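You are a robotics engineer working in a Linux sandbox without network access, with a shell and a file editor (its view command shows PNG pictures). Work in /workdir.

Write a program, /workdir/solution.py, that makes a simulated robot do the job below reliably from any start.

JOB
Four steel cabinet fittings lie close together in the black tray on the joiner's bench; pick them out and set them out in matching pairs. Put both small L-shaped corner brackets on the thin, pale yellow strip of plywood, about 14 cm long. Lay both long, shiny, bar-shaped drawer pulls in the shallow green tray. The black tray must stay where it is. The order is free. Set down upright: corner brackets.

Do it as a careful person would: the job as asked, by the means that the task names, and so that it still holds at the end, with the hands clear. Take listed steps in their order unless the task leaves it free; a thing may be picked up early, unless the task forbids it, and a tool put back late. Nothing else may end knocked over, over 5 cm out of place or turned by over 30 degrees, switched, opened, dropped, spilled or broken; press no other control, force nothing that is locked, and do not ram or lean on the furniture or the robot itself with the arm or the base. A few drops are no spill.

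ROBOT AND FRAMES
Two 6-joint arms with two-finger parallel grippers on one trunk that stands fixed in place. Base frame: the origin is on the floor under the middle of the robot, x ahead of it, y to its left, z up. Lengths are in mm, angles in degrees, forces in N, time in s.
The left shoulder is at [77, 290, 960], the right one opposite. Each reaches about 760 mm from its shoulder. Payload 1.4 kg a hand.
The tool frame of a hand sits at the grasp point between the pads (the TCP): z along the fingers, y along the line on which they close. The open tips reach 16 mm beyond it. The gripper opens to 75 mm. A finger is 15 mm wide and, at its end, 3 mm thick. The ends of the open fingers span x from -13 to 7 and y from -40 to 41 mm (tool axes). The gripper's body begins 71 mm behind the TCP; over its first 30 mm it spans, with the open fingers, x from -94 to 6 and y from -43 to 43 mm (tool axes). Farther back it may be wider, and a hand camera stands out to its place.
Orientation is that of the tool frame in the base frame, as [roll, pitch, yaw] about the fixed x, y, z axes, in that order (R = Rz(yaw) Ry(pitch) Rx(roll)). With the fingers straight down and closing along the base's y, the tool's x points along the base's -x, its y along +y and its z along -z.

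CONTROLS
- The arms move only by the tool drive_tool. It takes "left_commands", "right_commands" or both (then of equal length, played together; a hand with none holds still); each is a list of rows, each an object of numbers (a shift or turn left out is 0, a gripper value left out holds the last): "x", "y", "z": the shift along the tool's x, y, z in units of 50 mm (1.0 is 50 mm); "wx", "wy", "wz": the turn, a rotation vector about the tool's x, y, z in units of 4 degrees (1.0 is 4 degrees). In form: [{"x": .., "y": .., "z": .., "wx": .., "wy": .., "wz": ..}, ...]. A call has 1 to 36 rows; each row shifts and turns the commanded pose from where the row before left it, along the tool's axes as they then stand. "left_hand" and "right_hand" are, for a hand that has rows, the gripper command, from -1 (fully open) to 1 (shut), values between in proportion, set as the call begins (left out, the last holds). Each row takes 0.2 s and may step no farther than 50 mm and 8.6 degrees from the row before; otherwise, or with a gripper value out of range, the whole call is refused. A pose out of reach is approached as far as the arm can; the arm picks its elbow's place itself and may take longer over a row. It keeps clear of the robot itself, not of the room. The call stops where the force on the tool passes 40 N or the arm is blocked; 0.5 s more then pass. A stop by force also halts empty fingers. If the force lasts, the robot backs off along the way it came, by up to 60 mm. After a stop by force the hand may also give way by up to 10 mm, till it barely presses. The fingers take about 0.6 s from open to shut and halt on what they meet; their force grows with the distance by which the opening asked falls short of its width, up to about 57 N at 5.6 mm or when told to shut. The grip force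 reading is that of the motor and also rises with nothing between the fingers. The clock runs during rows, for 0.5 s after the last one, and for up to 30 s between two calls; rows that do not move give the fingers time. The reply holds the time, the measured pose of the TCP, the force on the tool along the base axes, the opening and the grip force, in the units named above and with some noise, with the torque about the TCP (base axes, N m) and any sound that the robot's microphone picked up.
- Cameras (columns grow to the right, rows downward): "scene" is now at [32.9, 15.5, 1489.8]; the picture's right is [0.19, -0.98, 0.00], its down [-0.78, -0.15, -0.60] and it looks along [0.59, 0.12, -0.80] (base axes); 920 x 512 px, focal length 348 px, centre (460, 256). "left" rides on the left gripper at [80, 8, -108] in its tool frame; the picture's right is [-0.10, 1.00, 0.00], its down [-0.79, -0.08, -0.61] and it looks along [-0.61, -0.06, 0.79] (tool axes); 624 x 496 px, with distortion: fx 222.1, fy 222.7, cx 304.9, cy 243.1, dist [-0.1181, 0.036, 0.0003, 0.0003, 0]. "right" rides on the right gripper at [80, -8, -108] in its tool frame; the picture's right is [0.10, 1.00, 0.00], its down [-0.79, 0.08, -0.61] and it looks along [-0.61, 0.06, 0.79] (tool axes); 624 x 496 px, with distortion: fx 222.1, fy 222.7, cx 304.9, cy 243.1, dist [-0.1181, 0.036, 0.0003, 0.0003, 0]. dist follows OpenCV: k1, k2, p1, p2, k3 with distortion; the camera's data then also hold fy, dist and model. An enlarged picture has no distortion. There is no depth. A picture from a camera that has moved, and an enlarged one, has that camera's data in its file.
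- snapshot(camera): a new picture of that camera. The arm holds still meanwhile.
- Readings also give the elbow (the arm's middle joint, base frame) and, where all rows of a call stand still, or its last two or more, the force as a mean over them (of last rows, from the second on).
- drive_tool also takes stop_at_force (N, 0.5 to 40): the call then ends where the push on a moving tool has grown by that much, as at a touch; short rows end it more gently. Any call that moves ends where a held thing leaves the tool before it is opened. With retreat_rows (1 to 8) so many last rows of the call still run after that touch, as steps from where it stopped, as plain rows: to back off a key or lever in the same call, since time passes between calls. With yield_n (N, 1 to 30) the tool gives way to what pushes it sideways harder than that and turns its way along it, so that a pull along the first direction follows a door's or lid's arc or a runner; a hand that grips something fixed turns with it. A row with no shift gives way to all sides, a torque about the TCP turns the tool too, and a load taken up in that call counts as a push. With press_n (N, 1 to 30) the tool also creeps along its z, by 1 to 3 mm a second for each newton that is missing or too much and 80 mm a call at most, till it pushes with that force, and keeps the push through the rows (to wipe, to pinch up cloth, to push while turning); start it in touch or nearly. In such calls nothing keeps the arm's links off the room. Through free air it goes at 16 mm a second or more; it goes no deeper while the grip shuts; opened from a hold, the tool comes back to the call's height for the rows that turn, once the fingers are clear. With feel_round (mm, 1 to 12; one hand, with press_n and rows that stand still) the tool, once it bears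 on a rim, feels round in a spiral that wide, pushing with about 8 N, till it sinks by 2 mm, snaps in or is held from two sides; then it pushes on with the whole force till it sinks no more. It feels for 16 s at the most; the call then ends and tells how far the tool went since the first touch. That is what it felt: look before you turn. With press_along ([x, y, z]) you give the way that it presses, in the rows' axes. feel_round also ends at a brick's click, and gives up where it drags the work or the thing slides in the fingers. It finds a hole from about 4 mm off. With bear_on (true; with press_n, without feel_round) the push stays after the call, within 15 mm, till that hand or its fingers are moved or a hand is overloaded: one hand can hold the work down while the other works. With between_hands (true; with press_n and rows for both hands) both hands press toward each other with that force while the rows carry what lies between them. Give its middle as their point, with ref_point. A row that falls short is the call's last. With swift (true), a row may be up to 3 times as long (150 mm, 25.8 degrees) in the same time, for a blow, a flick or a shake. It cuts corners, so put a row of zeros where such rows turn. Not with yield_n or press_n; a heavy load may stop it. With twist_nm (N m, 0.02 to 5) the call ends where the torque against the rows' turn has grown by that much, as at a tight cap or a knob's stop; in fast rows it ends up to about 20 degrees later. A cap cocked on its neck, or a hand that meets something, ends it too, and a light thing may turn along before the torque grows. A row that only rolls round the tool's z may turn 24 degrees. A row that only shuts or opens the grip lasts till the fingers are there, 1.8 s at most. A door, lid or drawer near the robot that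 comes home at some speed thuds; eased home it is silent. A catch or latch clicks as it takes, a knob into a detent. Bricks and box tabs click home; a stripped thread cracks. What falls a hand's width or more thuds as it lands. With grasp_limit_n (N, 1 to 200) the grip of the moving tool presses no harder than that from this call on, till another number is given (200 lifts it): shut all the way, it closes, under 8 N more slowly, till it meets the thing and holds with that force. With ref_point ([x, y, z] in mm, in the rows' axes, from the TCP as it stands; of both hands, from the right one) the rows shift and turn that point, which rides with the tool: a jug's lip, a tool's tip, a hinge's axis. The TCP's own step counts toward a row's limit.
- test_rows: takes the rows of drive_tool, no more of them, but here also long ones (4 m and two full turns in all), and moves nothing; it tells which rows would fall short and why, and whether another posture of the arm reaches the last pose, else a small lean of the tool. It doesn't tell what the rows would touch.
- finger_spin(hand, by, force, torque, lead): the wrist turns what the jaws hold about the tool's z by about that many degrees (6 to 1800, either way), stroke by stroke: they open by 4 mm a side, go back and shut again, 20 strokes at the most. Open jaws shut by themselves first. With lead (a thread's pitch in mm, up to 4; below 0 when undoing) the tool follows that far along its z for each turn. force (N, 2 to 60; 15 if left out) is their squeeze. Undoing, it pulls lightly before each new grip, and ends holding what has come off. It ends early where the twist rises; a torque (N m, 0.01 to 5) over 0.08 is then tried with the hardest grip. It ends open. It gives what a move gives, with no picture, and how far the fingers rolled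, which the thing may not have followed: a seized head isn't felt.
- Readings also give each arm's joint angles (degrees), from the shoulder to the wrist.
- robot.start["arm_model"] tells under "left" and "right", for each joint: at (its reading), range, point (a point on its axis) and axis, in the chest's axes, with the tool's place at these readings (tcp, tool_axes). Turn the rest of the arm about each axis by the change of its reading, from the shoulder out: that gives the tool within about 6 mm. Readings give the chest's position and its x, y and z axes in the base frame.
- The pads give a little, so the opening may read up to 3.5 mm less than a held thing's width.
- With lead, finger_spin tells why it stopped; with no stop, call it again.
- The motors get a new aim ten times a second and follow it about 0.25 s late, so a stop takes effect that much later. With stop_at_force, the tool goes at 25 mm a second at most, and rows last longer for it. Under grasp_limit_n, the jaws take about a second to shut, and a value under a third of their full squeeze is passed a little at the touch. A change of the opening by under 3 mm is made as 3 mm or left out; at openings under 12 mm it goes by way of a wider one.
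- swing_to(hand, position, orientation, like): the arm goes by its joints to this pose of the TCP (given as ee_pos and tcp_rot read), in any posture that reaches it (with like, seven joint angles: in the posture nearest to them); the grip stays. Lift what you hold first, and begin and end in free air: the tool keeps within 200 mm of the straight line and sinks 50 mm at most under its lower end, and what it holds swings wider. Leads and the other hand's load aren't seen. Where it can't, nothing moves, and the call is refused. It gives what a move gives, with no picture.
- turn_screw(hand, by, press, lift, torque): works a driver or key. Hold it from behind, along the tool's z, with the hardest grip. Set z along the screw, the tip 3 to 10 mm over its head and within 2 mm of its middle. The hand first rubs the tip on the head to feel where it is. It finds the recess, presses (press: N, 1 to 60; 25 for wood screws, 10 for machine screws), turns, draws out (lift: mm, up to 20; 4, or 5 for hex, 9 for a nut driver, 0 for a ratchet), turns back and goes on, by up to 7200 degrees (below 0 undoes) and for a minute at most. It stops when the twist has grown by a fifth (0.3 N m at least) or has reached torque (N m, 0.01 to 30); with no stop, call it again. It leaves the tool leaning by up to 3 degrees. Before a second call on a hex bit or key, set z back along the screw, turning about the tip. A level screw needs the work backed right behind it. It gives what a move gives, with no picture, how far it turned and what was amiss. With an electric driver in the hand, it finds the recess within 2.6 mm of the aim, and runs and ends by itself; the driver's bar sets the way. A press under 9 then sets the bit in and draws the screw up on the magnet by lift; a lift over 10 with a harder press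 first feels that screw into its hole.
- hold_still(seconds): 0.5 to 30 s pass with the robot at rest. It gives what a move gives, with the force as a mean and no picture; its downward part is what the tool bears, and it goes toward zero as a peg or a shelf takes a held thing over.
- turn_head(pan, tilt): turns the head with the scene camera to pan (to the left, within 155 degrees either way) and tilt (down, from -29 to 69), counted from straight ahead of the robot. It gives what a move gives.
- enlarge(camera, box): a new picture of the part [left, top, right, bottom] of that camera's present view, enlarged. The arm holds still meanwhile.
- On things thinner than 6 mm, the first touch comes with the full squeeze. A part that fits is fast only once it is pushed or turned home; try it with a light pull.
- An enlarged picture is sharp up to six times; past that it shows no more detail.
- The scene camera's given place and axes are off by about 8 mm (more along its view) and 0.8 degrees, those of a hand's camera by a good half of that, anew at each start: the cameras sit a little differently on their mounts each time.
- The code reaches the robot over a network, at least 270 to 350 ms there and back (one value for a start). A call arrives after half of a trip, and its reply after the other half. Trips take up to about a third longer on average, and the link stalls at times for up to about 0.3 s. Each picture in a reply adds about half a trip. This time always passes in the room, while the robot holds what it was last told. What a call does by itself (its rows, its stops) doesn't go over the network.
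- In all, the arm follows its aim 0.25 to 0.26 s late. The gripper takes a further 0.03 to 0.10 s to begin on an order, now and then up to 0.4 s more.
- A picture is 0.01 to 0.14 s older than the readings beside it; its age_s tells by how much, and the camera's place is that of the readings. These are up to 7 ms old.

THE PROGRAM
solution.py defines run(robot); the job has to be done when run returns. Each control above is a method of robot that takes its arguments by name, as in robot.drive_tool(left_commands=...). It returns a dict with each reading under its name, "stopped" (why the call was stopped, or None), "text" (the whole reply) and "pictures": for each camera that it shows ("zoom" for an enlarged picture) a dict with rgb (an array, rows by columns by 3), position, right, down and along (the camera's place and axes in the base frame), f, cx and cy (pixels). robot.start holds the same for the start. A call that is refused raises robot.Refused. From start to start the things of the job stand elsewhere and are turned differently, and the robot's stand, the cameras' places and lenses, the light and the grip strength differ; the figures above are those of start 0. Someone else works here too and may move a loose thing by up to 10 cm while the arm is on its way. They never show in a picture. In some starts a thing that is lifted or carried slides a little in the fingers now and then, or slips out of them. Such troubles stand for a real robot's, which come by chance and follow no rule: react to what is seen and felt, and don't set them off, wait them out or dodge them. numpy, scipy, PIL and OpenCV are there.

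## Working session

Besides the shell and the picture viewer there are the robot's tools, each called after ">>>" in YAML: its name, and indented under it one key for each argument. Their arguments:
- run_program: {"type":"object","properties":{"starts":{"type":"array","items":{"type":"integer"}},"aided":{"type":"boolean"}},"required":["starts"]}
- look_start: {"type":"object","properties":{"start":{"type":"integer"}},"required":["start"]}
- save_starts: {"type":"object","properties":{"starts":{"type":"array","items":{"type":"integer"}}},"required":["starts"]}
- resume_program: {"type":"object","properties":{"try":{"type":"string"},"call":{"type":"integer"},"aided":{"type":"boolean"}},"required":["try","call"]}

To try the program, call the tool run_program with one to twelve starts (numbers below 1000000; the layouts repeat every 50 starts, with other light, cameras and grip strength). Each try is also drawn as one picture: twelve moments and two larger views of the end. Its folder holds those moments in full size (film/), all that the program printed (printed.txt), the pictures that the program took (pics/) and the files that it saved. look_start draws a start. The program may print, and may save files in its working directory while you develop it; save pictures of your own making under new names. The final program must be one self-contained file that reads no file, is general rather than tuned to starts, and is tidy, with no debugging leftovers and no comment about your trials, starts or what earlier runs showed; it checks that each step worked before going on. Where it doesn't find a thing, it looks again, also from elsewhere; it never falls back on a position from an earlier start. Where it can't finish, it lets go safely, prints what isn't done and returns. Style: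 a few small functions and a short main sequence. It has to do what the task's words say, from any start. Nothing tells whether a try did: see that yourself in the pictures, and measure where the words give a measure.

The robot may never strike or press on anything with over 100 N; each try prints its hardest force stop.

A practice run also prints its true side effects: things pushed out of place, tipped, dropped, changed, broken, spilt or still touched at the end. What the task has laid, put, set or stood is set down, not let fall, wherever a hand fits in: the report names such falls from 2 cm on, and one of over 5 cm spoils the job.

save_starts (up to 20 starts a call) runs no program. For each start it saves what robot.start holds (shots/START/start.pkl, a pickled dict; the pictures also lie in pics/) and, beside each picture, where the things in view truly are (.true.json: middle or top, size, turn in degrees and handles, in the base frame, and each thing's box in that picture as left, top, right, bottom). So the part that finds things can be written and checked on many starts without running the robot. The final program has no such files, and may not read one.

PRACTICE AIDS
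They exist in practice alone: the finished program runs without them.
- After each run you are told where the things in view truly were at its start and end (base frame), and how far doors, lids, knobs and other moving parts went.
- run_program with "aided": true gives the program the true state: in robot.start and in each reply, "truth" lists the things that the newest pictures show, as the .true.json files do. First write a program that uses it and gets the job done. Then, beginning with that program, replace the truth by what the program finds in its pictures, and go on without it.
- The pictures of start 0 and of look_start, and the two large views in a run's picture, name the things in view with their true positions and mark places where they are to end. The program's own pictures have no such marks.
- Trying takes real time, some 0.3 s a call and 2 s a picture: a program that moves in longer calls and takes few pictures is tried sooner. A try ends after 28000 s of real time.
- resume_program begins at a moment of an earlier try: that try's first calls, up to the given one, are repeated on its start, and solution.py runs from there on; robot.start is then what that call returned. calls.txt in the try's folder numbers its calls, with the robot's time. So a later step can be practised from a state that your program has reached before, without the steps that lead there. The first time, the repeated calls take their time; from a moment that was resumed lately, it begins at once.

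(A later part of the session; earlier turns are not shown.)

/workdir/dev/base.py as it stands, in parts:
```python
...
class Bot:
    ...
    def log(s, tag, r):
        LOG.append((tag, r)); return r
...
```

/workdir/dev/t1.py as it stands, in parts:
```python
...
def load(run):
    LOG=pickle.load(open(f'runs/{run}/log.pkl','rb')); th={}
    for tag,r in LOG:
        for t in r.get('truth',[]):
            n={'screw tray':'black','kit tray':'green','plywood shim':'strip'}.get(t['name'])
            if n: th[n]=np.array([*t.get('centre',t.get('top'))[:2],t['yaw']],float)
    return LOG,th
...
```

```bash
cd /workdir; ls; ls src dev runs; cat src/a_vision.py
```

```text
dev
pics
runs
shots
solution.py
src
start0
dev:
base.py
fing.pkl
fing.py
kin.py
lag.py
m.png
m2.png
r2.py
reach.py
summ.py
t1.py
t1.txt
t2.py
t3.py
t4.py
t5.py
tv.py
vis.py

runs:
004_start2
005_start2
006_start2
007_start0
007_start1
007_start17
007_start26
007_start36
007_start39
007_start4
007_start47

src:
a_vision.py
b_arm.py
"""Sorts the fittings out of the black tray: brackets onto the strip, pulls into the green tray.

The head camera maps the bench by fitting models of the things to enlarged pictures. The same
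fit, on a hand camera's picture, tells where that hand truly is. Units: mm and degrees.
"""
from collections import namedtuple
from functools import cached_property
from itertools import product

import cv2
import numpy as np
from scipy.spatial.transform import Rotation

BENCH = 800.0
WORK_AREA = (260, -360, 820, 360)  # x and y from, x and y to
DARK, GREEN, YELLOW = range(3)
X, Y, Z = np.eye(3)
RANDOM = np.random.default_rng(0)

Thing = namedtuple('Thing', 'kind pose')  # pose: x, y, z of its underside, yaw


def tray_walls(height):
    return [((-88, -58, 0), (-80, 58, height)), ((80, -58, 0), (88, 58, height)),
            ((-88, -58, 0), (88, -50, height)), ((-88, 50, 0), (88, 58, height))]


# Each thing as boxes. A fitting's first box runs along x and is where it is pinched.
BOXES = {kind: np.array(boxes, float) for kind, boxes in {
    'black': tray_walls(45),
    'green': tray_walls(30),
    'strip': [((-70, -25, 0), (70, 25, 8))],
    'bracket': [((-16, -1.5, 0), (16, 1.5, 40)), ((-16, 1.5, 0), (16, 38.5, 3))],
    'pull': [((-60, -2.8, 0), (60, 2.8, 10.3)), ((-46.8, 5.5, 0), (-42.2, 28.5, 9.4)),
             ((42.2, 5.5, 0), (46.8, 28.5, 9.4))],
}.items()}
COLOUR = {'black': DARK, 'green': GREEN, 'strip': YELLOW}
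FLOOR = {'black': 4, 'green': 4, 'strip': 8}
# Outline of one open finger as the hand camera sees it: from, to, outward (tool axes).
FINGER_OUTLINE = [((7, 37.5, 16), (-4, 37.5, 16), Z), ((-4, 37.5, 16), (-19, 37.5, -1), Z - X),
                  ((7.5, 40.2, 15), (7.5, 43.8, -8), Y), ((7.5, 37.5, 16), (7.5, 40, 16), Z)]


class Setback(Exception):
    """A step did not work out."""


# ---------------------------------------------------------------- geometry

def turn(rotvec):
    return Rotation.from_rotvec(rotvec, degrees=True).as_matrix()


def frame(position=(0, 0, 0), axes=np.eye(3)):
    return np.block([[axes, np.reshape(position, (3, 1))], [np.zeros(3), 1]])


def to_world(pose, points):
    c, s = np.cos(np.radians(pose[..., 3])), np.sin(np.radians(pose[..., 3]))
    x, y, z = np.moveaxis(points, -1, 0)
    return np.stack([pose[..., 0] + c * x - s * y, pose[..., 1] + s * x + c * y,
                     pose[..., 2] + z], -1)


def to_local(pose, points):
    return (points - pose[:3]) @ turn(pose[3] * Z)


def displaced(points, steps, pivot):
    """The points under each step, which is a shift and a turn about the pivot."""
    return (points - pivot) @ turn(steps[:, 3:6]).transpose(0, 2, 1) + pivot + steps[:, None, :3]


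def hidden(points, eye, thing, margin=-.2):
    """Which points the thing hides from the eye."""
    start = to_local(thing.pose, eye)
    ray = to_local(thing.pose, points)[:, None, None] - start + 1e-9
    hits = (BOXES[thing.kind] + [[-margin], [margin]] - start) / ray
    enter, leave = hits.min(2).max(2), hits.max(2).min(2)
    return ((enter < leave) & (enter < 1) & (leave > 0)).any(1)


# ---------------------------------------------------------------- edge models

def outline(kind, eye):
    """The edges that the eye sees: from, to, a colour, and the way in which that colour fades."""
    if kind == 'fingers':
        for (a, b, out), side in product(FINGER_OUTLINE, (X + Y + Z, X - Y + Z)):
            yield a * side, b * side, DARK, out * side
    elif kind in COLOUR:
        for out in (X, -X, Y, -Y):
            size = np.array([70, 25, 0] if kind == 'strip' else [85, 55, 0])
            half, along = abs(size @ out), (size - 5) * (X + Y - abs(out))
            for offset, z, colour, sign in side_edges(kind, eye @ out - half, eye[2]):
                middle = out * (half + offset) + z * Z
                yield middle - along, middle + along, colour, sign * out
            for corner in (out * half + along * size / (size - 5), out * half - along * size / (size - 5)):
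                side = np.sign(corner) - out
                if kind != 'strip' and (eye - corner) @ side > 20 and (eye - corner) @ out < 0:
                    yield corner + 2 * Z, corner + (BOXES[kind][0, 1, 2] - 12) * Z, COLOUR[kind], out
    else:
        for (low, high), side in product(BOXES[kind][:3 if kind == 'pull' else 1], (-1, 1)):
            middle, half = (low + high) / 2, (high - low) / 2
            along, out = (X, Y) if half[0] > half[1] else (Y, X)
            middle = middle + half * (Z + side * out)
            yield middle - half * along, middle + half * along, DARK, -side * out


def side_edges(kind, ahead, height):
    """Edges along one side of a holder, as offset, height, colour and sign, for an eye so placed."""
    top = BOXES[kind][0, 1, 2]
    profile = np.array([(-.3, 0), (-.3, top - .7), (-1, top)] if kind == 'strip' else
                       [(-.3, 0), (3.2, top - 8), (3.2, top - 1.3), (1.6, top)])
    slope = (profile[:, 0] - ahead) / np.maximum(height - profile[:, 1], 1)
    yield *profile[slope.argmax()], COLOUR[kind], 1
    if kind != 'strip' and ahead < -15:
        yield -4.3, top - .5, DARK, 1
    if kind == 'black' and ahead > -15:
        yield -3.6, top, DARK, 1


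def edge_points(thing, eye, others=(), spacing=6):
    """Rows of point, unit step across the edge (both in the thing's axes), and colour."""
    rows, near = [], to_local(thing.pose, eye)
    for a, b, colour, out in outline(thing.kind, near):
        n = int(np.linalg.norm(b - a) / spacing * {'fingers': 4, 'bracket': 2}.get(thing.kind, 1)) + 1
        across = np.cross(b - a, a - near)
        across *= np.sign(across @ out) / np.linalg.norm(across)
        rows += [[*(a + (b - a) * (i + .5) / n), *across, colour] for i in range(n)]
    rows = np.reshape(rows, (-1, 7))
    for other in others:
        if other is not thing:
            rows = rows[~hidden(to_world(thing.pose, rows[:, :3]), eye, other)]
    return rows


# ---------------------------------------------------------------- pictures

class View:
    """A picture with its camera, and a map for each colour by which edges are told."""

    def __init__(self, picture, blind=None):
        self.camera = frame(picture['position'], Rotation.from_matrix(
            np.c_[picture['right'], picture['down'], picture['along']]).as_matrix())
        self.focal = np.array([picture['f'], picture.get('fy', picture['f'])])
        self.centre = np.array([picture['cx'], picture['cy']])
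        self.dist = picture.get('dist', (0, 0))
        self.rgb = cv2.GaussianBlur(picture['rgb'].astype(np.float32), (0, 0), .8)
        r, g, b = np.log(self.rgb + 25).transpose(2, 0, 1)
        yellow = (self.rgb[..., :2].min(2) - self.rgb[..., 2]) / np.percentile(self.rgb[..., 1], 80)
        self.maps = np.dstack([-g, 1.5 * np.minimum(g - (r + b) / 2, .3), 2 * yellow]).astype(np.float32)
        if blind is not None:
            cv2.fillConvexPoly(self.maps, blind, (np.nan,) * 3)

    @cached_property
    def distances(self):
        """For each colour and each of 16 directions of fading, the distance to the nearest such edge."""
        stack = []
        for values in self.maps.transpose(2, 0, 1):
            du, dv = (np.nan_to_num(cv2.Sobel(values, -1, *d)) * -125 for d in ((1, 0), (0, 1)))
            edge = cv2.Canny(du.astype(np.int16), dv.astype(np.int16), 25, 45, L2gradient=True) > 0
            way = np.arctan2(dv, du) * 8 / np.pi
            for k in range(16):
                free = ~(edge & (abs((way - k + 8) % 16 - 8) < 1))
                distance = cv2.distanceTransform(free.astype(np.uint8), cv2.DIST_L2, 5)
                stack.append(np.pad((np.minimum(distance, 63.75) * 4).astype(np.uint8)[1:-1, 1:-1], 1,
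                                    constant_values=255))
        return np.array(stack)

    @property
    def eye(self):
        return self.camera[:3, 3]

    def pixels(self, points):
        d = (points - self.eye) @ self.camera[:3, :3]
        flat = d[..., :2] / np.maximum(d[..., 2:], 1)
        r2 = (flat ** 2).sum(-1, keepdims=True)
        return flat * (1 + self.dist[0] * r2 + self.dist[1] * r2 ** 2) * self.focal + self.centre

    def read(self, uv, colour):
        """The maps' values at these pixels; nan outside the picture."""
        values = cv2.remap(self.maps, uv.astype(np.float32), None, cv2.INTER_LINEAR,
                           borderValue=(np.nan,) * 4)
        return np.take_along_axis(values, (colour + 0 * uv[..., 0]).astype(int)[..., None], 2)[..., 0]

    def agreement(self, points, beyond, colour, grain):
        """For each set of edge points, how many lie within about grain (mm) of a like edge."""
        uv = self.pixels(points)
        du, dv = np.moveaxis(self.pixels(beyond) - uv, -1, 0)
        layer = colour.astype(int) * 16 + np.round(np.arctan2(dv, du) * 8 / np.pi).astype(int) % 16
        u, v = np.moveaxis(uv.round().clip(0, np.subtract(self.maps.shape[1::-1], 1)).astype(int), -1, 0)
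        distance = self.distances[layer, v, u]
        return ((distance < 255) / (1 + (distance / 4 / grain) ** 2 / (du ** 2 + dv ** 2 + 1e-6))).sum(1)

    def edges(self, uv, normal, colour, reach):
        """How far along each normal the colour falls off most steeply, and a weight for that."""
        way = np.arange(-reach - 1.5, reach + 2, .5)
        values = self.read(uv[:, None] + way[:, None] * normal[:, None], colour[:, None])
        fall = np.nan_to_num(sum(values[:, i:i - 6] - values[:, i + 4:][:, :len(way) - 6]
                                 for i in range(3)) / 3)
        best = np.argmax(fall * (1 - .4 * (way[3:-3] / reach) ** 2), 1)
        inner = np.clip(best, 1, fall.shape[1] - 2)
        a, b, c = (fall[np.arange(len(uv)), inner + d] for d in (-1, 0, 1))
        offset = way[inner + 3] + np.clip((a - c) / np.minimum(a - 2 * b + c, -1e-6), -2, 2) / 4
        return offset, np.minimum(b / .12, 1) * (b > .04) * (best == inner)


def in_batches(score, guesses, grain):
    return np.hstack([score(guesses[i:i + 5000], grain) for i in range(0, len(guesses), 5000)])


def evolve(score, guesses, jitter, grains, size=500):
    """Breeds the best guesses while the score looks ever more closely; gives the winner."""
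    for grain in grains:
        best = guesses[np.argsort(-in_batches(score, guesses, grain))[:size // 10]]
        a, b, c = RANDOM.choice(best, (3, size))
        guesses = np.vstack([best, a + (b - c) / 2 + RANDOM.normal(size=a.shape) * jitter * grain])
    return best[0]


def refine(view, things, slack, camera_slack, pivot):
    """Draws the things' edges onto the picture's by moving the things and the view's camera.

    Slacks are the expected errors, as (mm, degrees); the camera turns about the pivot.
    Gives the things, and for each the share of its edges that was found.
    """
    models = [edge_points(thing, view.eye, things) for thing in things]
    rows, owner = np.vstack(models), np.repeat(range(len(things)), [len(m) for m in models])
    poses = np.array([thing.pose for thing in things], float)
    slack = np.broadcast_to(slack, (len(things), 2))
    scale = np.r_[np.repeat(camera_slack, 3), (slack[:, [0, 0, 0, 1]] * [1, 1, 0, 1]).ravel()]
    x = np.zeros(len(scale))
    probes = np.eye(len(x) + 1, len(x), -1) / 1000

    def project(xs, points):
        steps = xs * scale
        moved = poses + steps[:, 6:].reshape(len(xs), -1, 4)
        return view.pixels(displaced(to_world(moved[:, owner], points), steps, pivot))

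    for reach in (5, 4, 3, 2, 2):
        uv = project(x[None], rows[:, :3])[0]
        normal = project(x[None], rows[:, :3] + rows[:, 3:6])[0] - uv
        normal /= np.linalg.norm(normal, axis=1)[:, None] + 1e-9
        offset, weight = view.edges(uv, normal, rows[:, 6], reach)
        for _ in range(3):
            miss = ((project(x + probes, rows[:, :3]) - uv) * normal).sum(-1) - offset
            slope = (miss[1:] - miss[0]) * 1000
            pull = slope * weight / ((reach / 3) ** 2 + miss[0] ** 2) / 2
            x -= np.linalg.solve(pull @ slope.T + np.eye(len(x)), pull @ miss[0] + x)
    in_view = np.isfinite(view.read(uv[None], DARK)[0])
    found = np.bincount(owner, weight * np.exp(-(miss[0] / 1.5) ** 2), len(things))
    step = x * scale
    shift_camera(view, step, pivot)
    return ([Thing(t.kind, pose) for t, pose in zip(things, poses + step[6:].reshape(-1, 4))],
            found / np.maximum(np.bincount(owner, in_view, len(things)), 20))


def shift_camera(view, step, pivot):
    """Moves the camera so that it sees the world as displaced by the step."""
    world = frame(pivot + step[:3], turn(step[3:6])) @ frame(-pivot)
    view.camera = np.linalg.inv(world) @ view.camera


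def find_camera(view, things, slack, pivot):
    """Moves the view's camera, by about the slack (mm, degrees), till the things lie right."""
    parts = [(thing.pose, edge_points(thing, view.eye, things, 12)) for thing in things]
    points, beyond = (np.vstack([to_world(pose, rows[:, :3] + d * rows[:, 3:6]) for pose, rows in parts])
                      for d in (0, 1))
    colour, spread = np.hstack([rows[:, 6] for _, rows in parts]), np.repeat(slack, 3)

    def score(steps, grain):
        moved = (displaced(p, steps, pivot) for p in (points, beyond))
        return view.agreement(*moved, colour, grain) - ((steps / spread) ** 2).sum(1) / 2

    step = evolve(score, RANDOM.normal(size=(3000, 6)) * spread, spread / slack[0] / 5,
                  np.geomspace(slack[0] / 2, 1, 16))
    shift_camera(view, step, pivot)


def grid(area, step, turns):
    return np.stack(np.meshgrid(np.arange(area[0], area[2], step), np.arange(area[1], area[3], step),
                                BENCH, turns), -1).reshape(-1, 4)


def peaks(score, poses, grain, count):
    """The best few of the poses, each well apart from those before it."""
    scores = in_batches(score, poses, grain)
    for _ in range(count):
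        best = poses[scores.argmax()]
        yield best
        scores[(np.hypot(*(poses - best)[:, :2].T) < 4 * grain)
               & (np.cos(np.radians(poses[:, 3] - best[3])) > .8)] = -np.inf


def find_holder(view, kind, known=()):
    """The likeliest pose of a tray or of the strip in the work area, clear of the known ones."""
    rows = edge_points(Thing(kind, np.zeros(4)), 1e5 * Z, spacing=30)

    def rough(poses, grain):
        points, beyond = (to_world(poses[:, None], rows[:, :3] + d * rows[:, 3:6]) for d in (0, 1))
        outer = abs(rows[:, :2] / BOXES[kind].max((0, 1))[:2]).max(1) > .96
        facing = outer & (((view.eye - points) * (beyond - points)).sum(-1) > 60)
        points[facing, 2] = beyond[facing, 2] = BENCH
        return view.agreement(points, beyond, rows[:, 6], grain)

    def polished(pose):
        edges = edge_points(Thing(kind, pose), view.eye, known, 12)

        def score(poses, grain):
            sides = (to_world(poses[:, None], edges[:, :3] + d * edges[:, 3:6]) for d in (0, 1))
            return view.agreement(*sides, edges[:, 6], grain)

        pose = evolve(score, pose + RANDOM.normal(size=(1000, 4)) * [7, 7, 0, 5],
                      np.array([.3, .3, 0, .2]), (4, 3, 2.5, 2, 2))
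        return score(pose[None], 2)[0], Thing(kind, pose)

    poses = grid(WORK_AREA, 12, np.arange(-90, 90, 10))
    for other in known:
        poses = poses[np.hypot(*(poses - other.pose)[:, :2].T) > 70]
    return max(map(polished, peaks(rough, poses, 7, 4)), key=lambda found: found[0])[1]
```

```bash
cd /workdir; cat src/b_arm.py; cat dev/t5.py; cat dev/tv.py
```

```text
from a_vision import *  # DEV


# ---------------------------------------------------------------- arms

DOWN = np.diag([-1., 1., -1.])
PARKED = {'left': frame((300, 400, 1000), DOWN), 'right': frame((300, -400, 1000), DOWN)}
GRIPPER_IN_PICTURE = np.array([(260, 200), (350, 200), (520, 496), (90, 496)])
LEAST_ELBOW = 28  # the arm is at full stretch not far below this


def raised(pose, height):
    return frame(height * Z) @ pose


def rows_between(start, goal, pace):
    """Rows for drive_tool along the straight way, at most pace mm each, and one to settle."""
    step = np.linalg.inv(start) @ goal
    shift, rotvec = step[:3, 3], Rotation.from_matrix(step[:3, :3]).as_rotvec(degrees=True)
    n = min(int(max(np.linalg.norm(shift) / pace, np.linalg.norm(rotvec) * 5 / pace)) + 1, 34)
    return [dict(zip(('x', 'y', 'z', 'wx', 'wy', 'wz'),
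                     [*(shift @ turn(rotvec * i / n) / n / 50).tolist(), *(rotvec / n / 4).tolist()]))
            for i in range(n)] + [{}]


class Arm:
    """One arm, commanded in the frame of the map. Its readings are corrected by looking."""

    def __init__(self, robot, side):
        self.robot, self.side, self.reply = robot, side, robot.start
        self.fix = np.eye(4)  # from the tool as it is read to the tool as it is
        self.mount = np.linalg.inv(self.reading) @ View(robot.start['pictures'][side]).camera
        self.lens = None  # the hand camera's true mount, once it is measured
        self.located = False

    @property
    def reading(self):
        axes = Rotation.from_euler('xyz', self.reply[self.side + '_tcp_rot'], degrees=True)
        return frame(self.reply[self.side + '_ee_pos'], axes.as_matrix())

    @property
    def pose(self):
        return self.reading @ self.fix

    @property
    def opening(self):
        return self.reply[self.side + '_grip_width']

    def elbow_angles(self, poses):
        """The elbow's angle at each of the poses; nan where the arm does not reach."""
        model = self.robot.start['arm_model'][self.side]
        chest = frame(self.reply['chest position'], np.transpose(self.reply['chest axes']))
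        goals = np.linalg.inv(chest) @ poses @ np.linalg.inv(self.fix)
        at, axis, point, limits = (np.delete(model[key], 2, 0) for key in ('at', 'axis', 'point', 'range'))
        low, high = limits[:, 0] + 5, limits[:, 1] - 5
        low[2] = LEAST_ELBOW
        angles = np.tile([15., 45, 60, 50, 90, 0], (len(poses), 1))
        for _ in range(30):
            axes, origin, joints = np.eye(3), np.zeros((len(poses), 3)), []
            for j in range(6):
                a, o = axes @ axis[j] + 0 * origin, axes @ point[j] + origin
                swing = turn(a * (angles[:, j] - at[j])[:, None])
                axes, origin = swing @ axes, np.einsum('nij,nj->ni', swing, origin - o) + o
                joints.append((a, o))
            tcp, tool = axes @ model['tcp'] + origin, np.transpose(model['tool_axes'])
            twist = Rotation.from_matrix(goals[:, :3, :3] @ (axes @ tool).transpose(0, 2, 1))
            miss = np.c_[goals[:, :3, 3] - tcp, 200 * twist.as_rotvec()]
            slope = np.stack([np.c_[np.cross(a, tcp - o), 200 * a] for a, o in joints], 1)
            step = np.linalg.solve(slope @ slope.transpose(0, 2, 1) + 50 * np.eye(6), slope @ miss[..., None])
            angles = (angles + np.degrees(step[..., 0]).clip(-20, 20)).clip(low, high)
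        return np.where(abs(miss).max(1) < 1, angles[:, 2], np.nan)

    def command(self, rows, **options):
        try:
            self.reply = self.robot.drive_tool(**{self.side + '_commands': rows}, **options)
        except self.robot.Refused as refusal:
            raise Setback(f'a move was refused: {refusal}') from refusal
        return self.reply['stopped']

    def drive(self, pose, pace=35, **options):
        """One straight move; tells why it was stopped, if it was."""
        return self.command(rows_between(self.reading, pose @ np.linalg.inv(self.fix), pace), **options)

    def move(self, pose, pace=35, within=(25, 25, 25)):
        """Goes to the pose, and makes up for friction till the tool is that near (x, y, z)."""
        for _ in range(6):
            stopped = self.drive(pose, pace)
            if stopped:
                raise Setback(f'the {self.side} arm was stopped: {stopped}')
            if (abs(self.pose - pose)[:3, 3] < within).all():
                break

    def grip(self, opening):
        self.command([{}] * 5, **{self.side + '_hand': float(1 - opening / 37.5)})

    def measure_lens(self):
        """Finds the hand camera's true mount from where it sees the open fingers."""
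        view = View(self.robot.enlarge(camera=self.side, box=[210, 160, 400, 310])['pictures']['zoom'])
        view.camera = np.linalg.inv(self.reading) @ view.camera
        fingers = [Thing('fingers', np.zeros(4))]
        find_camera(view, fingers, (5, .15), view.eye)
        if refine(view, fingers, (0, 0), (5, .15), view.eye)[1][0] > .7:
            self.lens = frame(view.eye, self.mount[:3, :3])

    def look(self, things, focus):
        """Corrects the readings by the hand camera; gives the share found of each thing's edges."""
        picture = self.robot.snapshot(camera=self.side)['pictures'][self.side]
        view = View(picture, GRIPPER_IN_PICTURE)
        view.camera, pivot = self.pose @ self.lens, self.pose[:3, 3]
        for slack in ((7, 2), (4, 1)) if self.located else ((12, 3), (5, 1.5)):
            find_camera(view, things, slack, pivot)
        trust = [np.hypot(*(thing.pose[:2] - focus[:2])) / 120 + .4 for thing in things]
        shares = refine(view, things, np.outer(trust, (1, .4)), (4, 1.5), pivot)[1]
        self.fix = np.linalg.inv(self.reading) @ view.camera @ np.linalg.inv(self.lens)
        self.located = True
        return shares


# ---------------------------------------------------------------- planning

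GOAL = {'bracket': 'strip', 'pull': 'green'}
OPENING = {'bracket': 22, 'pull': 26}  # to go down on it; it is let go with 5 mm less
LIFT = 62

Plan = namedtuple('Plan', 'cost arm fitting pick hold')


def hand_points(opening):
    """Points on the outside of the fingers, the gripper's body and its camera (tool axes)."""
    z = np.arange(16, -56, -4.)
    flank = opening / 2 + np.interp(z, (-55, -22, 16), (22, 10, 3))
    fingers = [np.c_[x + 0 * z, side * y + 0 * z, z] for side in (-1, 1)
               for x, y in ((7, flank), (7, opening / 2), (z - 20, opening / 2 + 3))]
    rest = [*product((6, 30), (-43, 0, 43), (-101,)), *product((6,), (-43, 0, 43), (-71,)),
            *product((50, 70, 92), (-20, 0, 20), (-96, -120))]
    return np.vstack([*fingers, rest])


def clearance(poses, points, things):
    """For each pose, how near the points that ride on it come to the things."""
    world = points @ poses[:, :3, :3].transpose(0, 2, 1) + poses[:, None, :3, 3]
    least = np.where(points[:, 2] < -60, world[..., 2] - BENCH - 8, 99).min(1)
    for thing in things:
        local = to_local(thing.pose, world)
        for low, high in BOXES[thing.kind] if thing.kind != 'strip' else ():
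            gap = np.linalg.norm(np.maximum(np.maximum(low - local, local - high), 0), axis=2)
            least = np.minimum(least, gap.min(1))
    return least


def frame_of(pose):
    return frame(pose[:3], turn(pose[3] * Z))


def grasps(kind):
    """Ways to pinch a fitting: cost, the tool as it takes it, and the tool as it holds it.

    The tool tilts forward along the pinched part. To reach farther it may also lean across a
    bracket, which then swings into line with the pads.
    """
    bracket = kind == 'bracket'
    tilts, leans, shifts = ((range(15, 41, 5), range(-30, 31, 5), (3, 6)) if bracket
                            else (range(10, 51, 4), (0,), (0, -12)))
    for flip, tilt, lean, shift in product((0, 180), tilts, leans, shifts):
        low_corner = frame((shift - 4, 0, 20 if bracket else .5), turn(-tilt * Y) @ DOWN)
        hold = frame(axes=turn(flip * Z)) @ low_corner @ frame((-7, 0, -16))
        swing = frame(30 * Z, turn(lean * X)) @ frame(-30 * Z)
        yield abs(tilt - 27) / 8 + abs(lean) / 4 + abs(shift) / 12, swing @ hold, hold


def resting_places(kind, things):
    """Free poses for a fitting on its holder, each with a cost."""
    holder = next(thing for thing in things if thing.kind == GOAL[kind])
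    if kind == 'bracket':
        spots = [(1.5 * (yaw % 180 == 0), (x, 0, 8) - 18.5 * turn(yaw * Z) @ Y, yaw)
                 for x, yaw in product((-33, 33), range(0, 360, 90))]
    else:
        spots = [(abs(x) / 6, turn(yaw * Z) @ (x, y, 4), yaw)
                 for x, y, yaw in product((-12, 0, 12), (-29, 13.5), (0, 180))]
    corners = np.array([p for box in BOXES[kind] for p in product(*np.linspace(*box, 4).T)])
    others = [thing for thing in things if thing.kind in GOAL]
    for cost, point, yaw in spots:
        pose = np.r_[to_world(holder.pose, point), holder.pose[3] + yaw]
        if clearance(frame_of(pose)[None], corners, others)[0] > 4:
            yield cost, pose


def strain(arm, poses, opening, things):
    """What it costs to go down to each pose: more when stretched or close to things, inf if barred."""
    elbow = np.minimum(arm.elbow_angles(poses), arm.elbow_angles(raised(poses, LIFT)))
    room = clearance(poses, hand_points(opening), things)
    cost = np.maximum(50 - elbow, 0) / 5 + np.maximum(8 - room, 0) ** 2 / 6
    return np.where(np.isfinite(elbow) & (room > 1), cost, np.inf)


def best_places(arm, kind, holds, things):
    """For each hold, the cost of the best place to set the fitting down, and the tool's pose there."""
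    places = list(resting_places(kind, things))
    if not places:
        raise Setback(f'no room is left for a {kind}')
    poses = np.array([frame_of(pose) @ holds for _, pose in places])
    costs = strain(arm, poses.reshape(-1, 4, 4), OPENING[kind] - 5, things).reshape(len(places), -1)
    costs += [[cost] for cost, _ in places]
    return costs.min(0), poses[costs.argmin(0), range(len(holds))]


def plan_for(arm, fitting, things):
    """The arm's best way to take the fitting so that it can also set it down."""
    others = [thing for thing in things if thing is not fitting]
    costs, picks, holds = map(np.array, zip(*grasps(fitting.kind)))
    picks = frame_of(fitting.pose) @ picks
    unique, index = np.unique(holds, axis=0, return_inverse=True)
    costs = costs + strain(arm, picks, OPENING[fitting.kind], others)
    if np.isfinite(costs).any():
        costs += best_places(arm, fitting.kind, unique, others)[0][index.ravel()]
    best = costs.argmin()
    return Plan(costs[best], arm, fitting, picks[best], holds[best])
from tv import *
from b_arm import *
import json
np.set_printoptions(precision=0)
class R: pass
def desc(T):
    z=T[:3,2]; return '%3.0f'%np.degrees(np.arccos(-z[2]))
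for s in range(int(sys.argv[1]),50,2):
    r=R(); r.start=pickle.load(open(f'shots/{s}/start.pkl','rb'))
    tr=[]
    import glob
    for f in glob.glob(f'shots/{s}/pics/*.true.json')+glob.glob(f'shots/{s}/*.true.json'):
        j=json.load(open(f)); tr+=j if isinstance(j,list) else next(v for v in j.values() if isinstance(v,list))
    T={t.kind:t for t in true_things(tr)}
    if 'black' not in T:
        x=sorted({tuple(t.pose) for t in true_things(tr) if t.kind=='bracket'})[0]; T['black']=Thing('black',np.array([x[0]+62.5,x[1]+33,800,0]))
    if len([k for k in T if k in COLOUR])<3: print(s,'missing'); continue
    b=T['black'].pose
    th=[T[k] for k in COLOUR]; todo=[Thing(k,b+d) for k,d in (('bracket',[-62.5,-33,4,-90]),('bracket',[-2.5,-33,4,-90]),('pull',[-10,-11.5,4,0]),('pull',[-5,22.5,4,0]))]
    names={id(t):n for t,n in zip(todo,('nb','fb','p1','p2'))}
    arms=[Arm(r,h) for h in ('left','right')]; out=f'{s:2d} {b[:2]} '; t0=time.time()
    while todo:
        p=min((plan_for(a,f,th+todo) for a in arms for f in todo),key=lambda p:p.cost)
        if not np.isfinite(p.cost): out+=' STUCK'; break
        todo=[t for t in todo if t is not p.fitting]
        c,P=best_places(p.arm,p.fitting.kind,p.hold[None],th+todo); W=P[0]@np.linalg.inv(p.hold)
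        lean=np.degrees(np.arcsin(abs(p.pick[2,1])))
        out+='| %s%s c%4.1f t%s l%2.0f r%2.0f/%2.0f e%3.0f/%3.0f'%(p.arm.side[0],names[id(p.fitting)],p.cost,desc(p.hold),lean,clearance(p.pick[None],hand_points(OPENING[p.fitting.kind]),th+todo)[0],clearance(P,hand_points(OPENING[p.fitting.kind]-5),th+todo)[0],p.arm.elbow_angles(raised(p.pick[None],LIFT))[0],p.arm.elbow_angles(raised(P,LIFT))[0])
        th=th+[Thing(p.fitting.kind,np.r_[W[:3,3],np.degrees(np.arctan2(W[1,0],W[0,0]))])]
    print(out,'%.0fs'%(time.time()-t0))
import sys,pickle,time; sys.path[:0]=['src','dev']
from a_vision import *
np.set_printoptions(precision=2,suppress=True,linewidth=200)
NAMES={'screw tray':'black','kit tray':'green','plywood shim':'strip','corner bracket':'bracket','steel drawer pull':'pull'}
def true_things(tr):
    out=[]
    for t in tr:
        k=NAMES.get(t['name'])
        if not k: continue
        c=np.array(t.get('centre',t.get('top')),float); yaw=t['yaw']
        if k in COLOUR:
            if not any(o.kind==k for o in out): out.append(Thing(k,np.array([c[0],c[1],800,yaw])))
        elif k=='pull': out.append(Thing(k,np.r_[c+turn(yaw*Z)@[0,-11.5,-5.5],yaw]))
        else: out.append(Thing(k,np.r_[c+turn(yaw*Z)@[-18.5,0,-20],yaw-90]))
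    return out
def draw(pic,view,things,z=1):
    im=cv2.resize(pic['rgb'],None,fx=z,fy=z,interpolation=cv2.INTER_CUBIC)
    def dots(W,col):
        for u in view.pixels(W):
            if abs(u).max()<2000: cv2.circle(im,tuple(np.round((u+.5)*z-.5).astype(int).tolist()),1,col,-1)
    for t in things:
        if t.kind in COLOUR or t.kind=='fingers': dots(to_world(t.pose,edge_points(t,view.eye,[o for o in things if o.kind in COLOUR])[:,:3]),(0,255,255))
        else:
            for lo,hi in BOXES[t.kind]:
                c=np.array([[lo[0],lo[1],hi[2]],[hi[0],lo[1],hi[2]],hi,[lo[0],hi[1],hi[2]]])
                cv2.polylines(im,[np.round((view.pixels(to_world(t.pose,c))+.5)*z-.5).astype(np.int32)],True,(255,0,0),1)
    return im
def save(ims,n,name='dev/m.png'):
    h=max(i.shape[0] for i in ims); w=max(i.shape[1] for i in ims)
    ims=[np.pad(i,((0,h-i.shape[0]),(0,w-i.shape[1]),(0,0))) for i in ims]; ims+=[ims[0]*0]*(-len(ims)%n)
    cv2.imwrite(name,np.vstack([np.hstack(ims[i:i+n]) for i in range(0,len(ims),n)])[...,::-1])
def rv(R): return Rotation.from_matrix(R[:3,:3]).as_rotvec(degrees=True)
```

```bash
cd /workdir; cat solution.py; ls runs/007_start0 runs/007_start0/pics | head -60; ls shots/0 shots/0/pics
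```

```text
import numpy as np, pickle
from scipy.spatial.transform import Rotation as Rot

DOWN = np.diag([-1., 1., -1.])
LOG = []
def rz(d): return Rot.from_euler('z', d, degrees=True).as_matrix()
def ry(d): return Rot.from_euler('y', d, degrees=True).as_matrix()
def eul(a): return Rot.from_euler('xyz', a, degrees=True).as_matrix()
def pose(r, h):
    return np.array(r[h+'_ee_pos'], float), eul(r[h+'_tcp_rot'])
def rows(p0, R0, p1, R1, step=40., turn=7., n=None):
    rv = Rot.from_matrix(R0.T @ R1).as_rotvec(degrees=True)
    n = n or int(max(1, np.ceil(np.linalg.norm(p1-p0)/step), np.ceil(np.linalg.norm(rv)/turn)))
    out = []
    for i in range(n):
        R = R0 @ Rot.from_rotvec(rv*i/n, degrees=True).as_matrix()
        d = R.T @ (p1-p0)/n/50
        out.append(dict(zip(('x','y','z','wx','wy','wz'), map(float, [*d, *(rv/n/4)]))))
    return out
class Bot:
    def __init__(s, robot):
        s.robot = robot; s.r = robot.start
        s.cmd = {h: pose(s.r, h) for h in ('left', 'right')}
    def log(s, tag, r):
        LOG.append((tag, r)); return r
    def go(s, h, p, R, tail=1, step=40., **kw):
        p = np.array(p, float)
        r = s.r = s.robot.drive_tool(**{h+'_commands': rows(*s.cmd[h], p, R, step)+[{}]*tail}, **kw)
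        s.cmd[h] = (p, R)
        s.log('go', r)
        q, Q = pose(r, h)
        print(h, p.round(1), 'err', (q-p).round(1), Rot.from_matrix(Q@R.T).as_rotvec(degrees=True).round(1), 'F', r[h+'_contact_force'], r[h+'_joint angles'], r[h+'_grip_width'], r['time'], r['stopped'], [l for l in r['text'].split('\n') if 'reach' in l])
        return r
    def snap(s, cam):
        return s.log('snap '+cam, s.robot.snapshot(camera=cam))
    def zoom(s, cam, box):
        return s.log('zoom '+cam, s.robot.enlarge(camera=cam, box=[int(b) for b in box]))
    def done(s):
        pickle.dump(LOG, open('log.pkl', 'wb'))
def proj(P, c):
    d = np.array(c)-P['position']
    return P['cx']+P['f']*(d@P['right'])/(d@P['along']), P['cy']+P['f']*(d@P['down'])/(d@P['along'])
def truth(r, name):
    return [t for t in r['truth'] if t['name'] == name and 'centre' in t]
def run(robot):
    b = Bot(robot)
    b.log('start', robot.start)
    c = np.array(truth(robot.start, 'screw tray')[0]['centre'])
    b.go('left', [300, 400, 1000], DOWN)
    b.go('right', [300, -400, 1000], DOWN)
    robot.turn_head(pan=0, tilt=54)
    r = b.snap('scene'); P = r['pictures']['scene']
    sh = truth(r, 'plywood shim')[0]; s = np.array(sh['centre']); g = np.array(truth(r, 'kit tray')[0]['centre'])
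    u, v = proj(P, c)
    b.zoom('scene', [u-80, v-45, u+80, v+45])
    u, v = proj(P, c+[-20, -20, 0])
    b.zoom('scene', [u-170, v-95, u+170, v+95])
    b.go('right', [360, -220, 930], ry(-10)@DOWN)
    b.zoom('right', [210, 160, 400, 310])
    th = 8 if c[0] < 520 else 16 if c[0] < 570 else 26
    for dx, t in ((-63, th-10), (-3, th)):
        R = ry(-max(t, 0))@rz(90)@ry(-28)@DOWN
        for z in (915, 880):
            b.go('right', [c[0]+dx, c[1]-33, z], R, right_hand=0.2)
            b.snap('right')
    az = np.degrees(np.arctan2(s[1]+300, s[0]-60))
    R = rz(az)@ry(-28)@DOWN
    b.go('right', [c[0]-63, c[1]-60, 920], rz(90)@ry(-28)@DOWN)
    for z in (920, 870):
        b.go('right', [s[0], s[1], z], R)
        b.snap('right')
    b.go('right', [400, -200, 950], DOWN)
    b.go('right', [300, -380, 980], DOWN)
    th = 22 if c[0] < 520 else 30 if c[0] < 570 else 38
    R = ry(-th)@DOWN
    b.go('left', [c[0]-5, c[1]+23, 950], R)
    b.zoom('left', [210, 160, 400, 310])
    for z in (915, 880):
        b.go('left', [c[0]-5, c[1]+23, z], R, left_hand=0.3)
        b.snap('left')
    b.go('left', [g[0], g[1], 885], R)
    b.snap('left')
    b.done()
runs/007_start0:
calls.txt
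film
film.png
log.pkl
pics
printed.txt
solution.py

runs/007_start0/pics:
000_left.json
000_left.png
000_right.json
000_right.png
000_scene.json
000_scene.png
005_scene.json
005_scene.png
006_zoom.json
006_zoom.png
007_zoom.json
007_zoom.png
009_zoom.json
009_zoom.png
012_right.json
012_right.png
014_right.json
014_right.png
016_right.json
016_right.png
019_right.json
019_right.png
023_right.json
023_right.png
025_right.json
025_right.png
030_zoom.json
030_zoom.png
033_left.json
033_left.png
035_left.json
035_left.png
037_left.json
037_left.png
shots/0:
pics
start.pkl

shots/0/pics:
000_left.json
000_left.png
000_left.true.json
000_right.json
000_right.png
000_right.true.json
000_scene.json
000_scene.png
000_scene.true.json
```

View /workdir/start0/pics/000_scene.png

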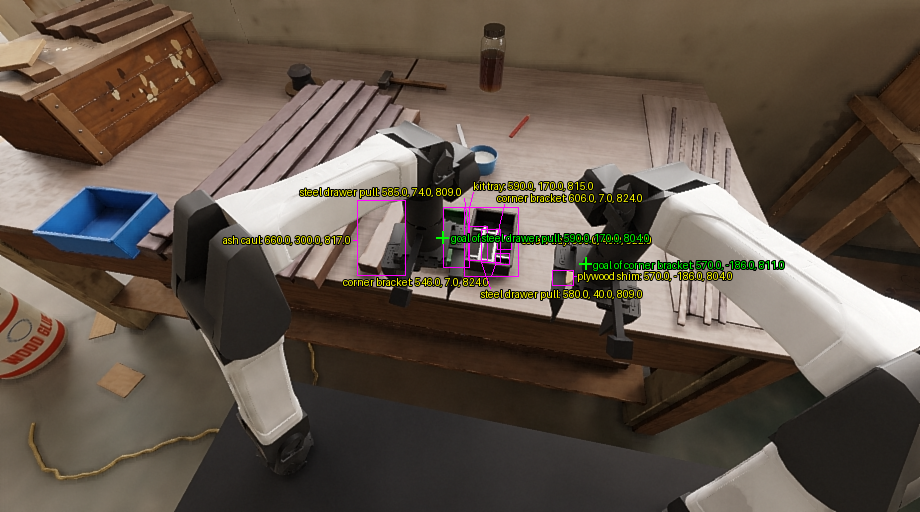

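View /workdir/runs/007_start0/pics/006_zoom.png

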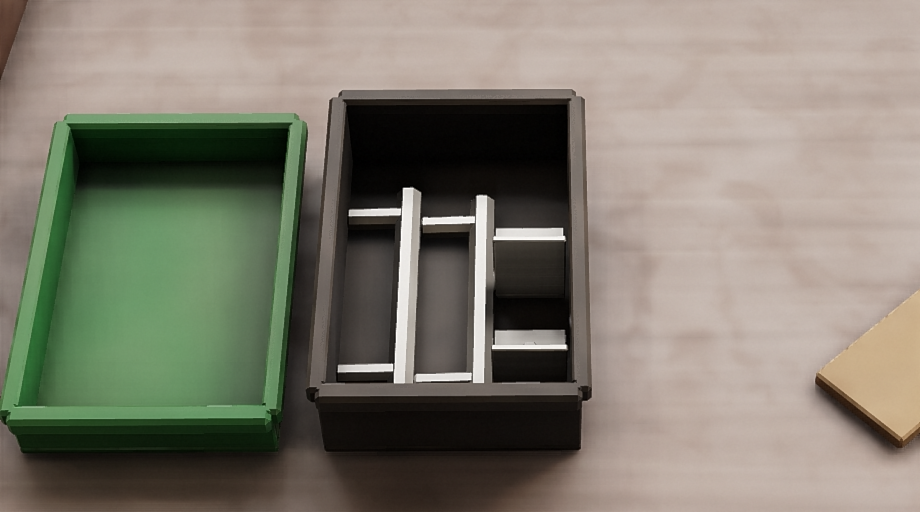

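```bash
cd /workdir; python3 -c "
import cv2,numpy as np
ims=[cv2.imread('runs/007_start0/pics/'+n) for n in ('012_right.png','014_right.png','019_right.png','035_left.png')]
cv2.imwrite('dev/m.png',np.vstack([np.hstack(ims[:2]),np.hstack(ims[2:])]))
"
```

```text
(no output)
```

View /workdir/dev/m.png

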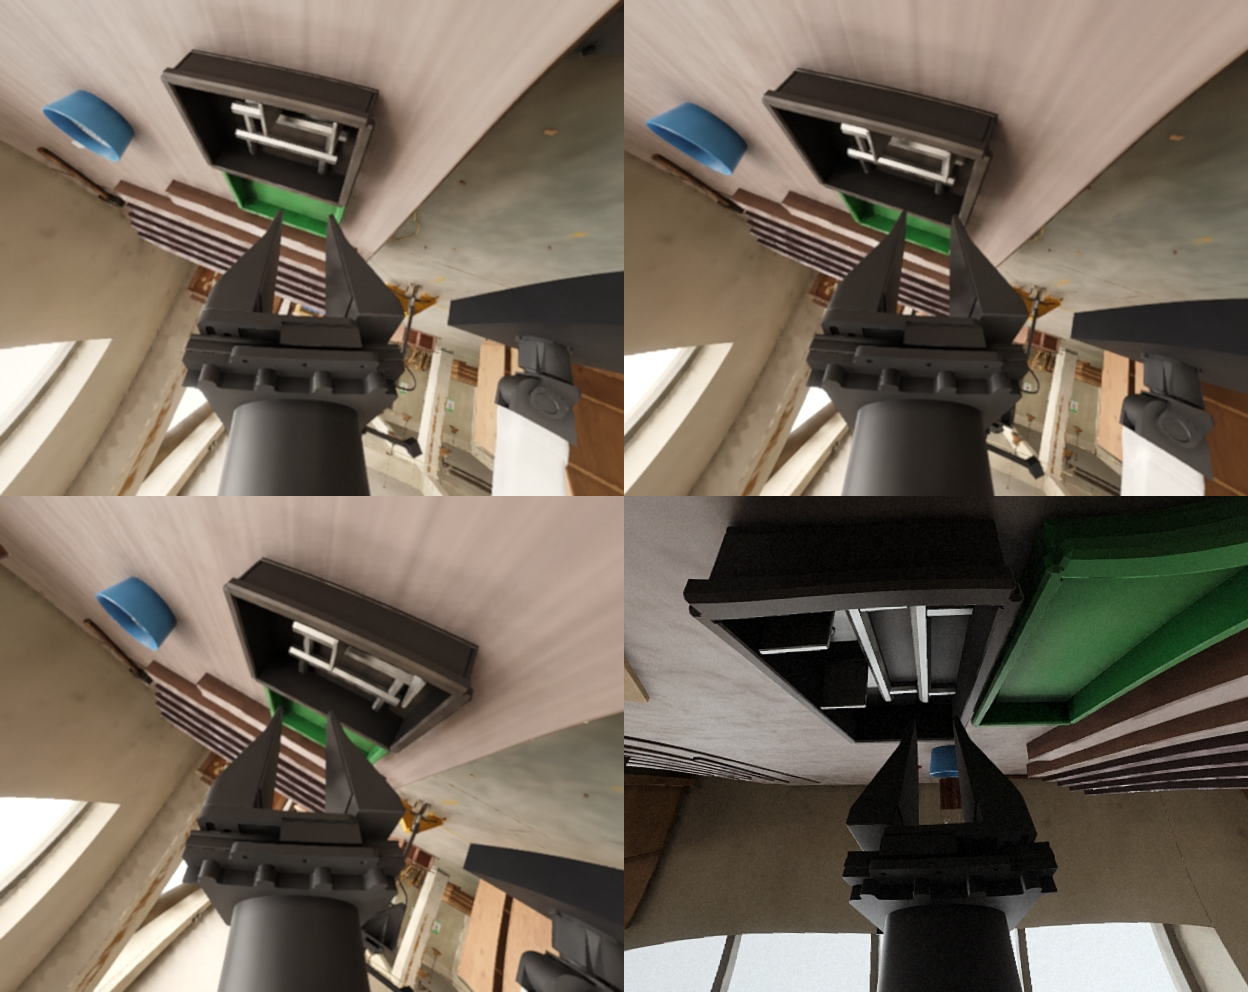

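```bash
cd /workdir; df -h . | tail -1; cat runs/007_start0/calls.txt | head -12 | cut -c1-200; cat runs/007_start0/pics/009_zoom.json; cat runs/007_start0/pics/012_right.json; python3 - <<'E'
import pickle
L=pickle.load(open('runs/007_start0/log.pkl','rb'))
for t,r in L:
    if t=='snap scene':
        for x in r['truth']: print(x)
        break
print(L[5][1]['text'][:800])
E
```

```text
/dev/vda        252G  1.9G   80G   3% /
1 2.3 s drive_tool
2 4.7 s drive_tool
3 6.1 s turn_head
4 6.4 s snapshot
5 6.9 s enlarge
6 7.3 s enlarge
7 9.7 s drive_tool
8 10.0 s enlarge
9 13.9 s drive_tool
10 14.4 s snapshot
11 15.7 s drive_tool
12 16.0 s snapshot
{"position": [264.0, -227.6, 1026.0], "right": [-0.1048, 0.9944, -0.0104], "down": [0.665, 0.0778, 0.7427], "along": [0.7394, 0.0709, -0.6695], "f": 702.4, "cx": 311.7, "cy": 275.5, "age_s": 0.018}{"position": [516.8, -115.8, 977.9], "right": [-0.9414, -0.0799, -0.3275], "down": [-0.3303, 0.4124, 0.849], "along": [0.0673, 0.9075, -0.4146], "f": 222.1, "cx": 304.9, "cy": 243.1, "fy": 222.7, "dist": [-0.1181, 0.036, 0.0003, 0.0003, 0], "model": "radial", "age_s": 0.018}{'name': 'corner bracket', 'centre': [546.0, 7.0, 824.0], 'size': [40.0, 32.0, 40.0], 'yaw': 0.0, 'tilt': 0, 'foot_top_z': [804.0, 844.0]}
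{'name': 'plywood shim', 'centre': [570.0, -186.0, 804.0], 'size': [140.0, 50.0, 8.0], 'yaw': 133.0, 'tilt': 0, 'foot_top_z': [800.0, 808.0]}
{'name': 'corner bracket', 'centre': [606.0, 7.0, 824.0], 'size': [40.0, 32.0, 40.0], 'yaw': 0.0, 'tilt': 0, 'foot_top_z': [804.0, 844.0]}
{'name': 'steel drawer pull', 'centre': [580.0, 40.0, 809.0], 'size': [120.0, 34.0, 11.0], 'yaw': 0.0, 'tilt': 2, 'foot_top_z': [803.0, 815.0]}
{'name': 'kit tray', 'top': [590.0, 170.0, 804.0], 'size': [154.0, 94.0], 'yaw': 0.0}
{'name': 'steel drawer pull', 'centre': [585.0, 74.0, 809.0], 'size': [120.0, 34.0, 11.0], 'yaw': 0.0, 'tilt': 1, 'foot_top_z': [803.0, 815.0]}
{'name': 'kit tray', 'centre': [590.0, 170.0, 815.0], 'size': [170.0, 110.0, 30.0], 'yaw': 0.0, 'tilt': 0, 'foot_top_z': [800.0, 830.0]}
{'name': 'ash caul', 'centre': [660.0, 300.0, 817.0], 'size': [420.0, 50.0, 35.0], 'yaw': -5.0, 'tilt': 0, 'foot_top_z': [800.0, 835.0]}
2.69 times; it has an f, cx and cy of its own
```

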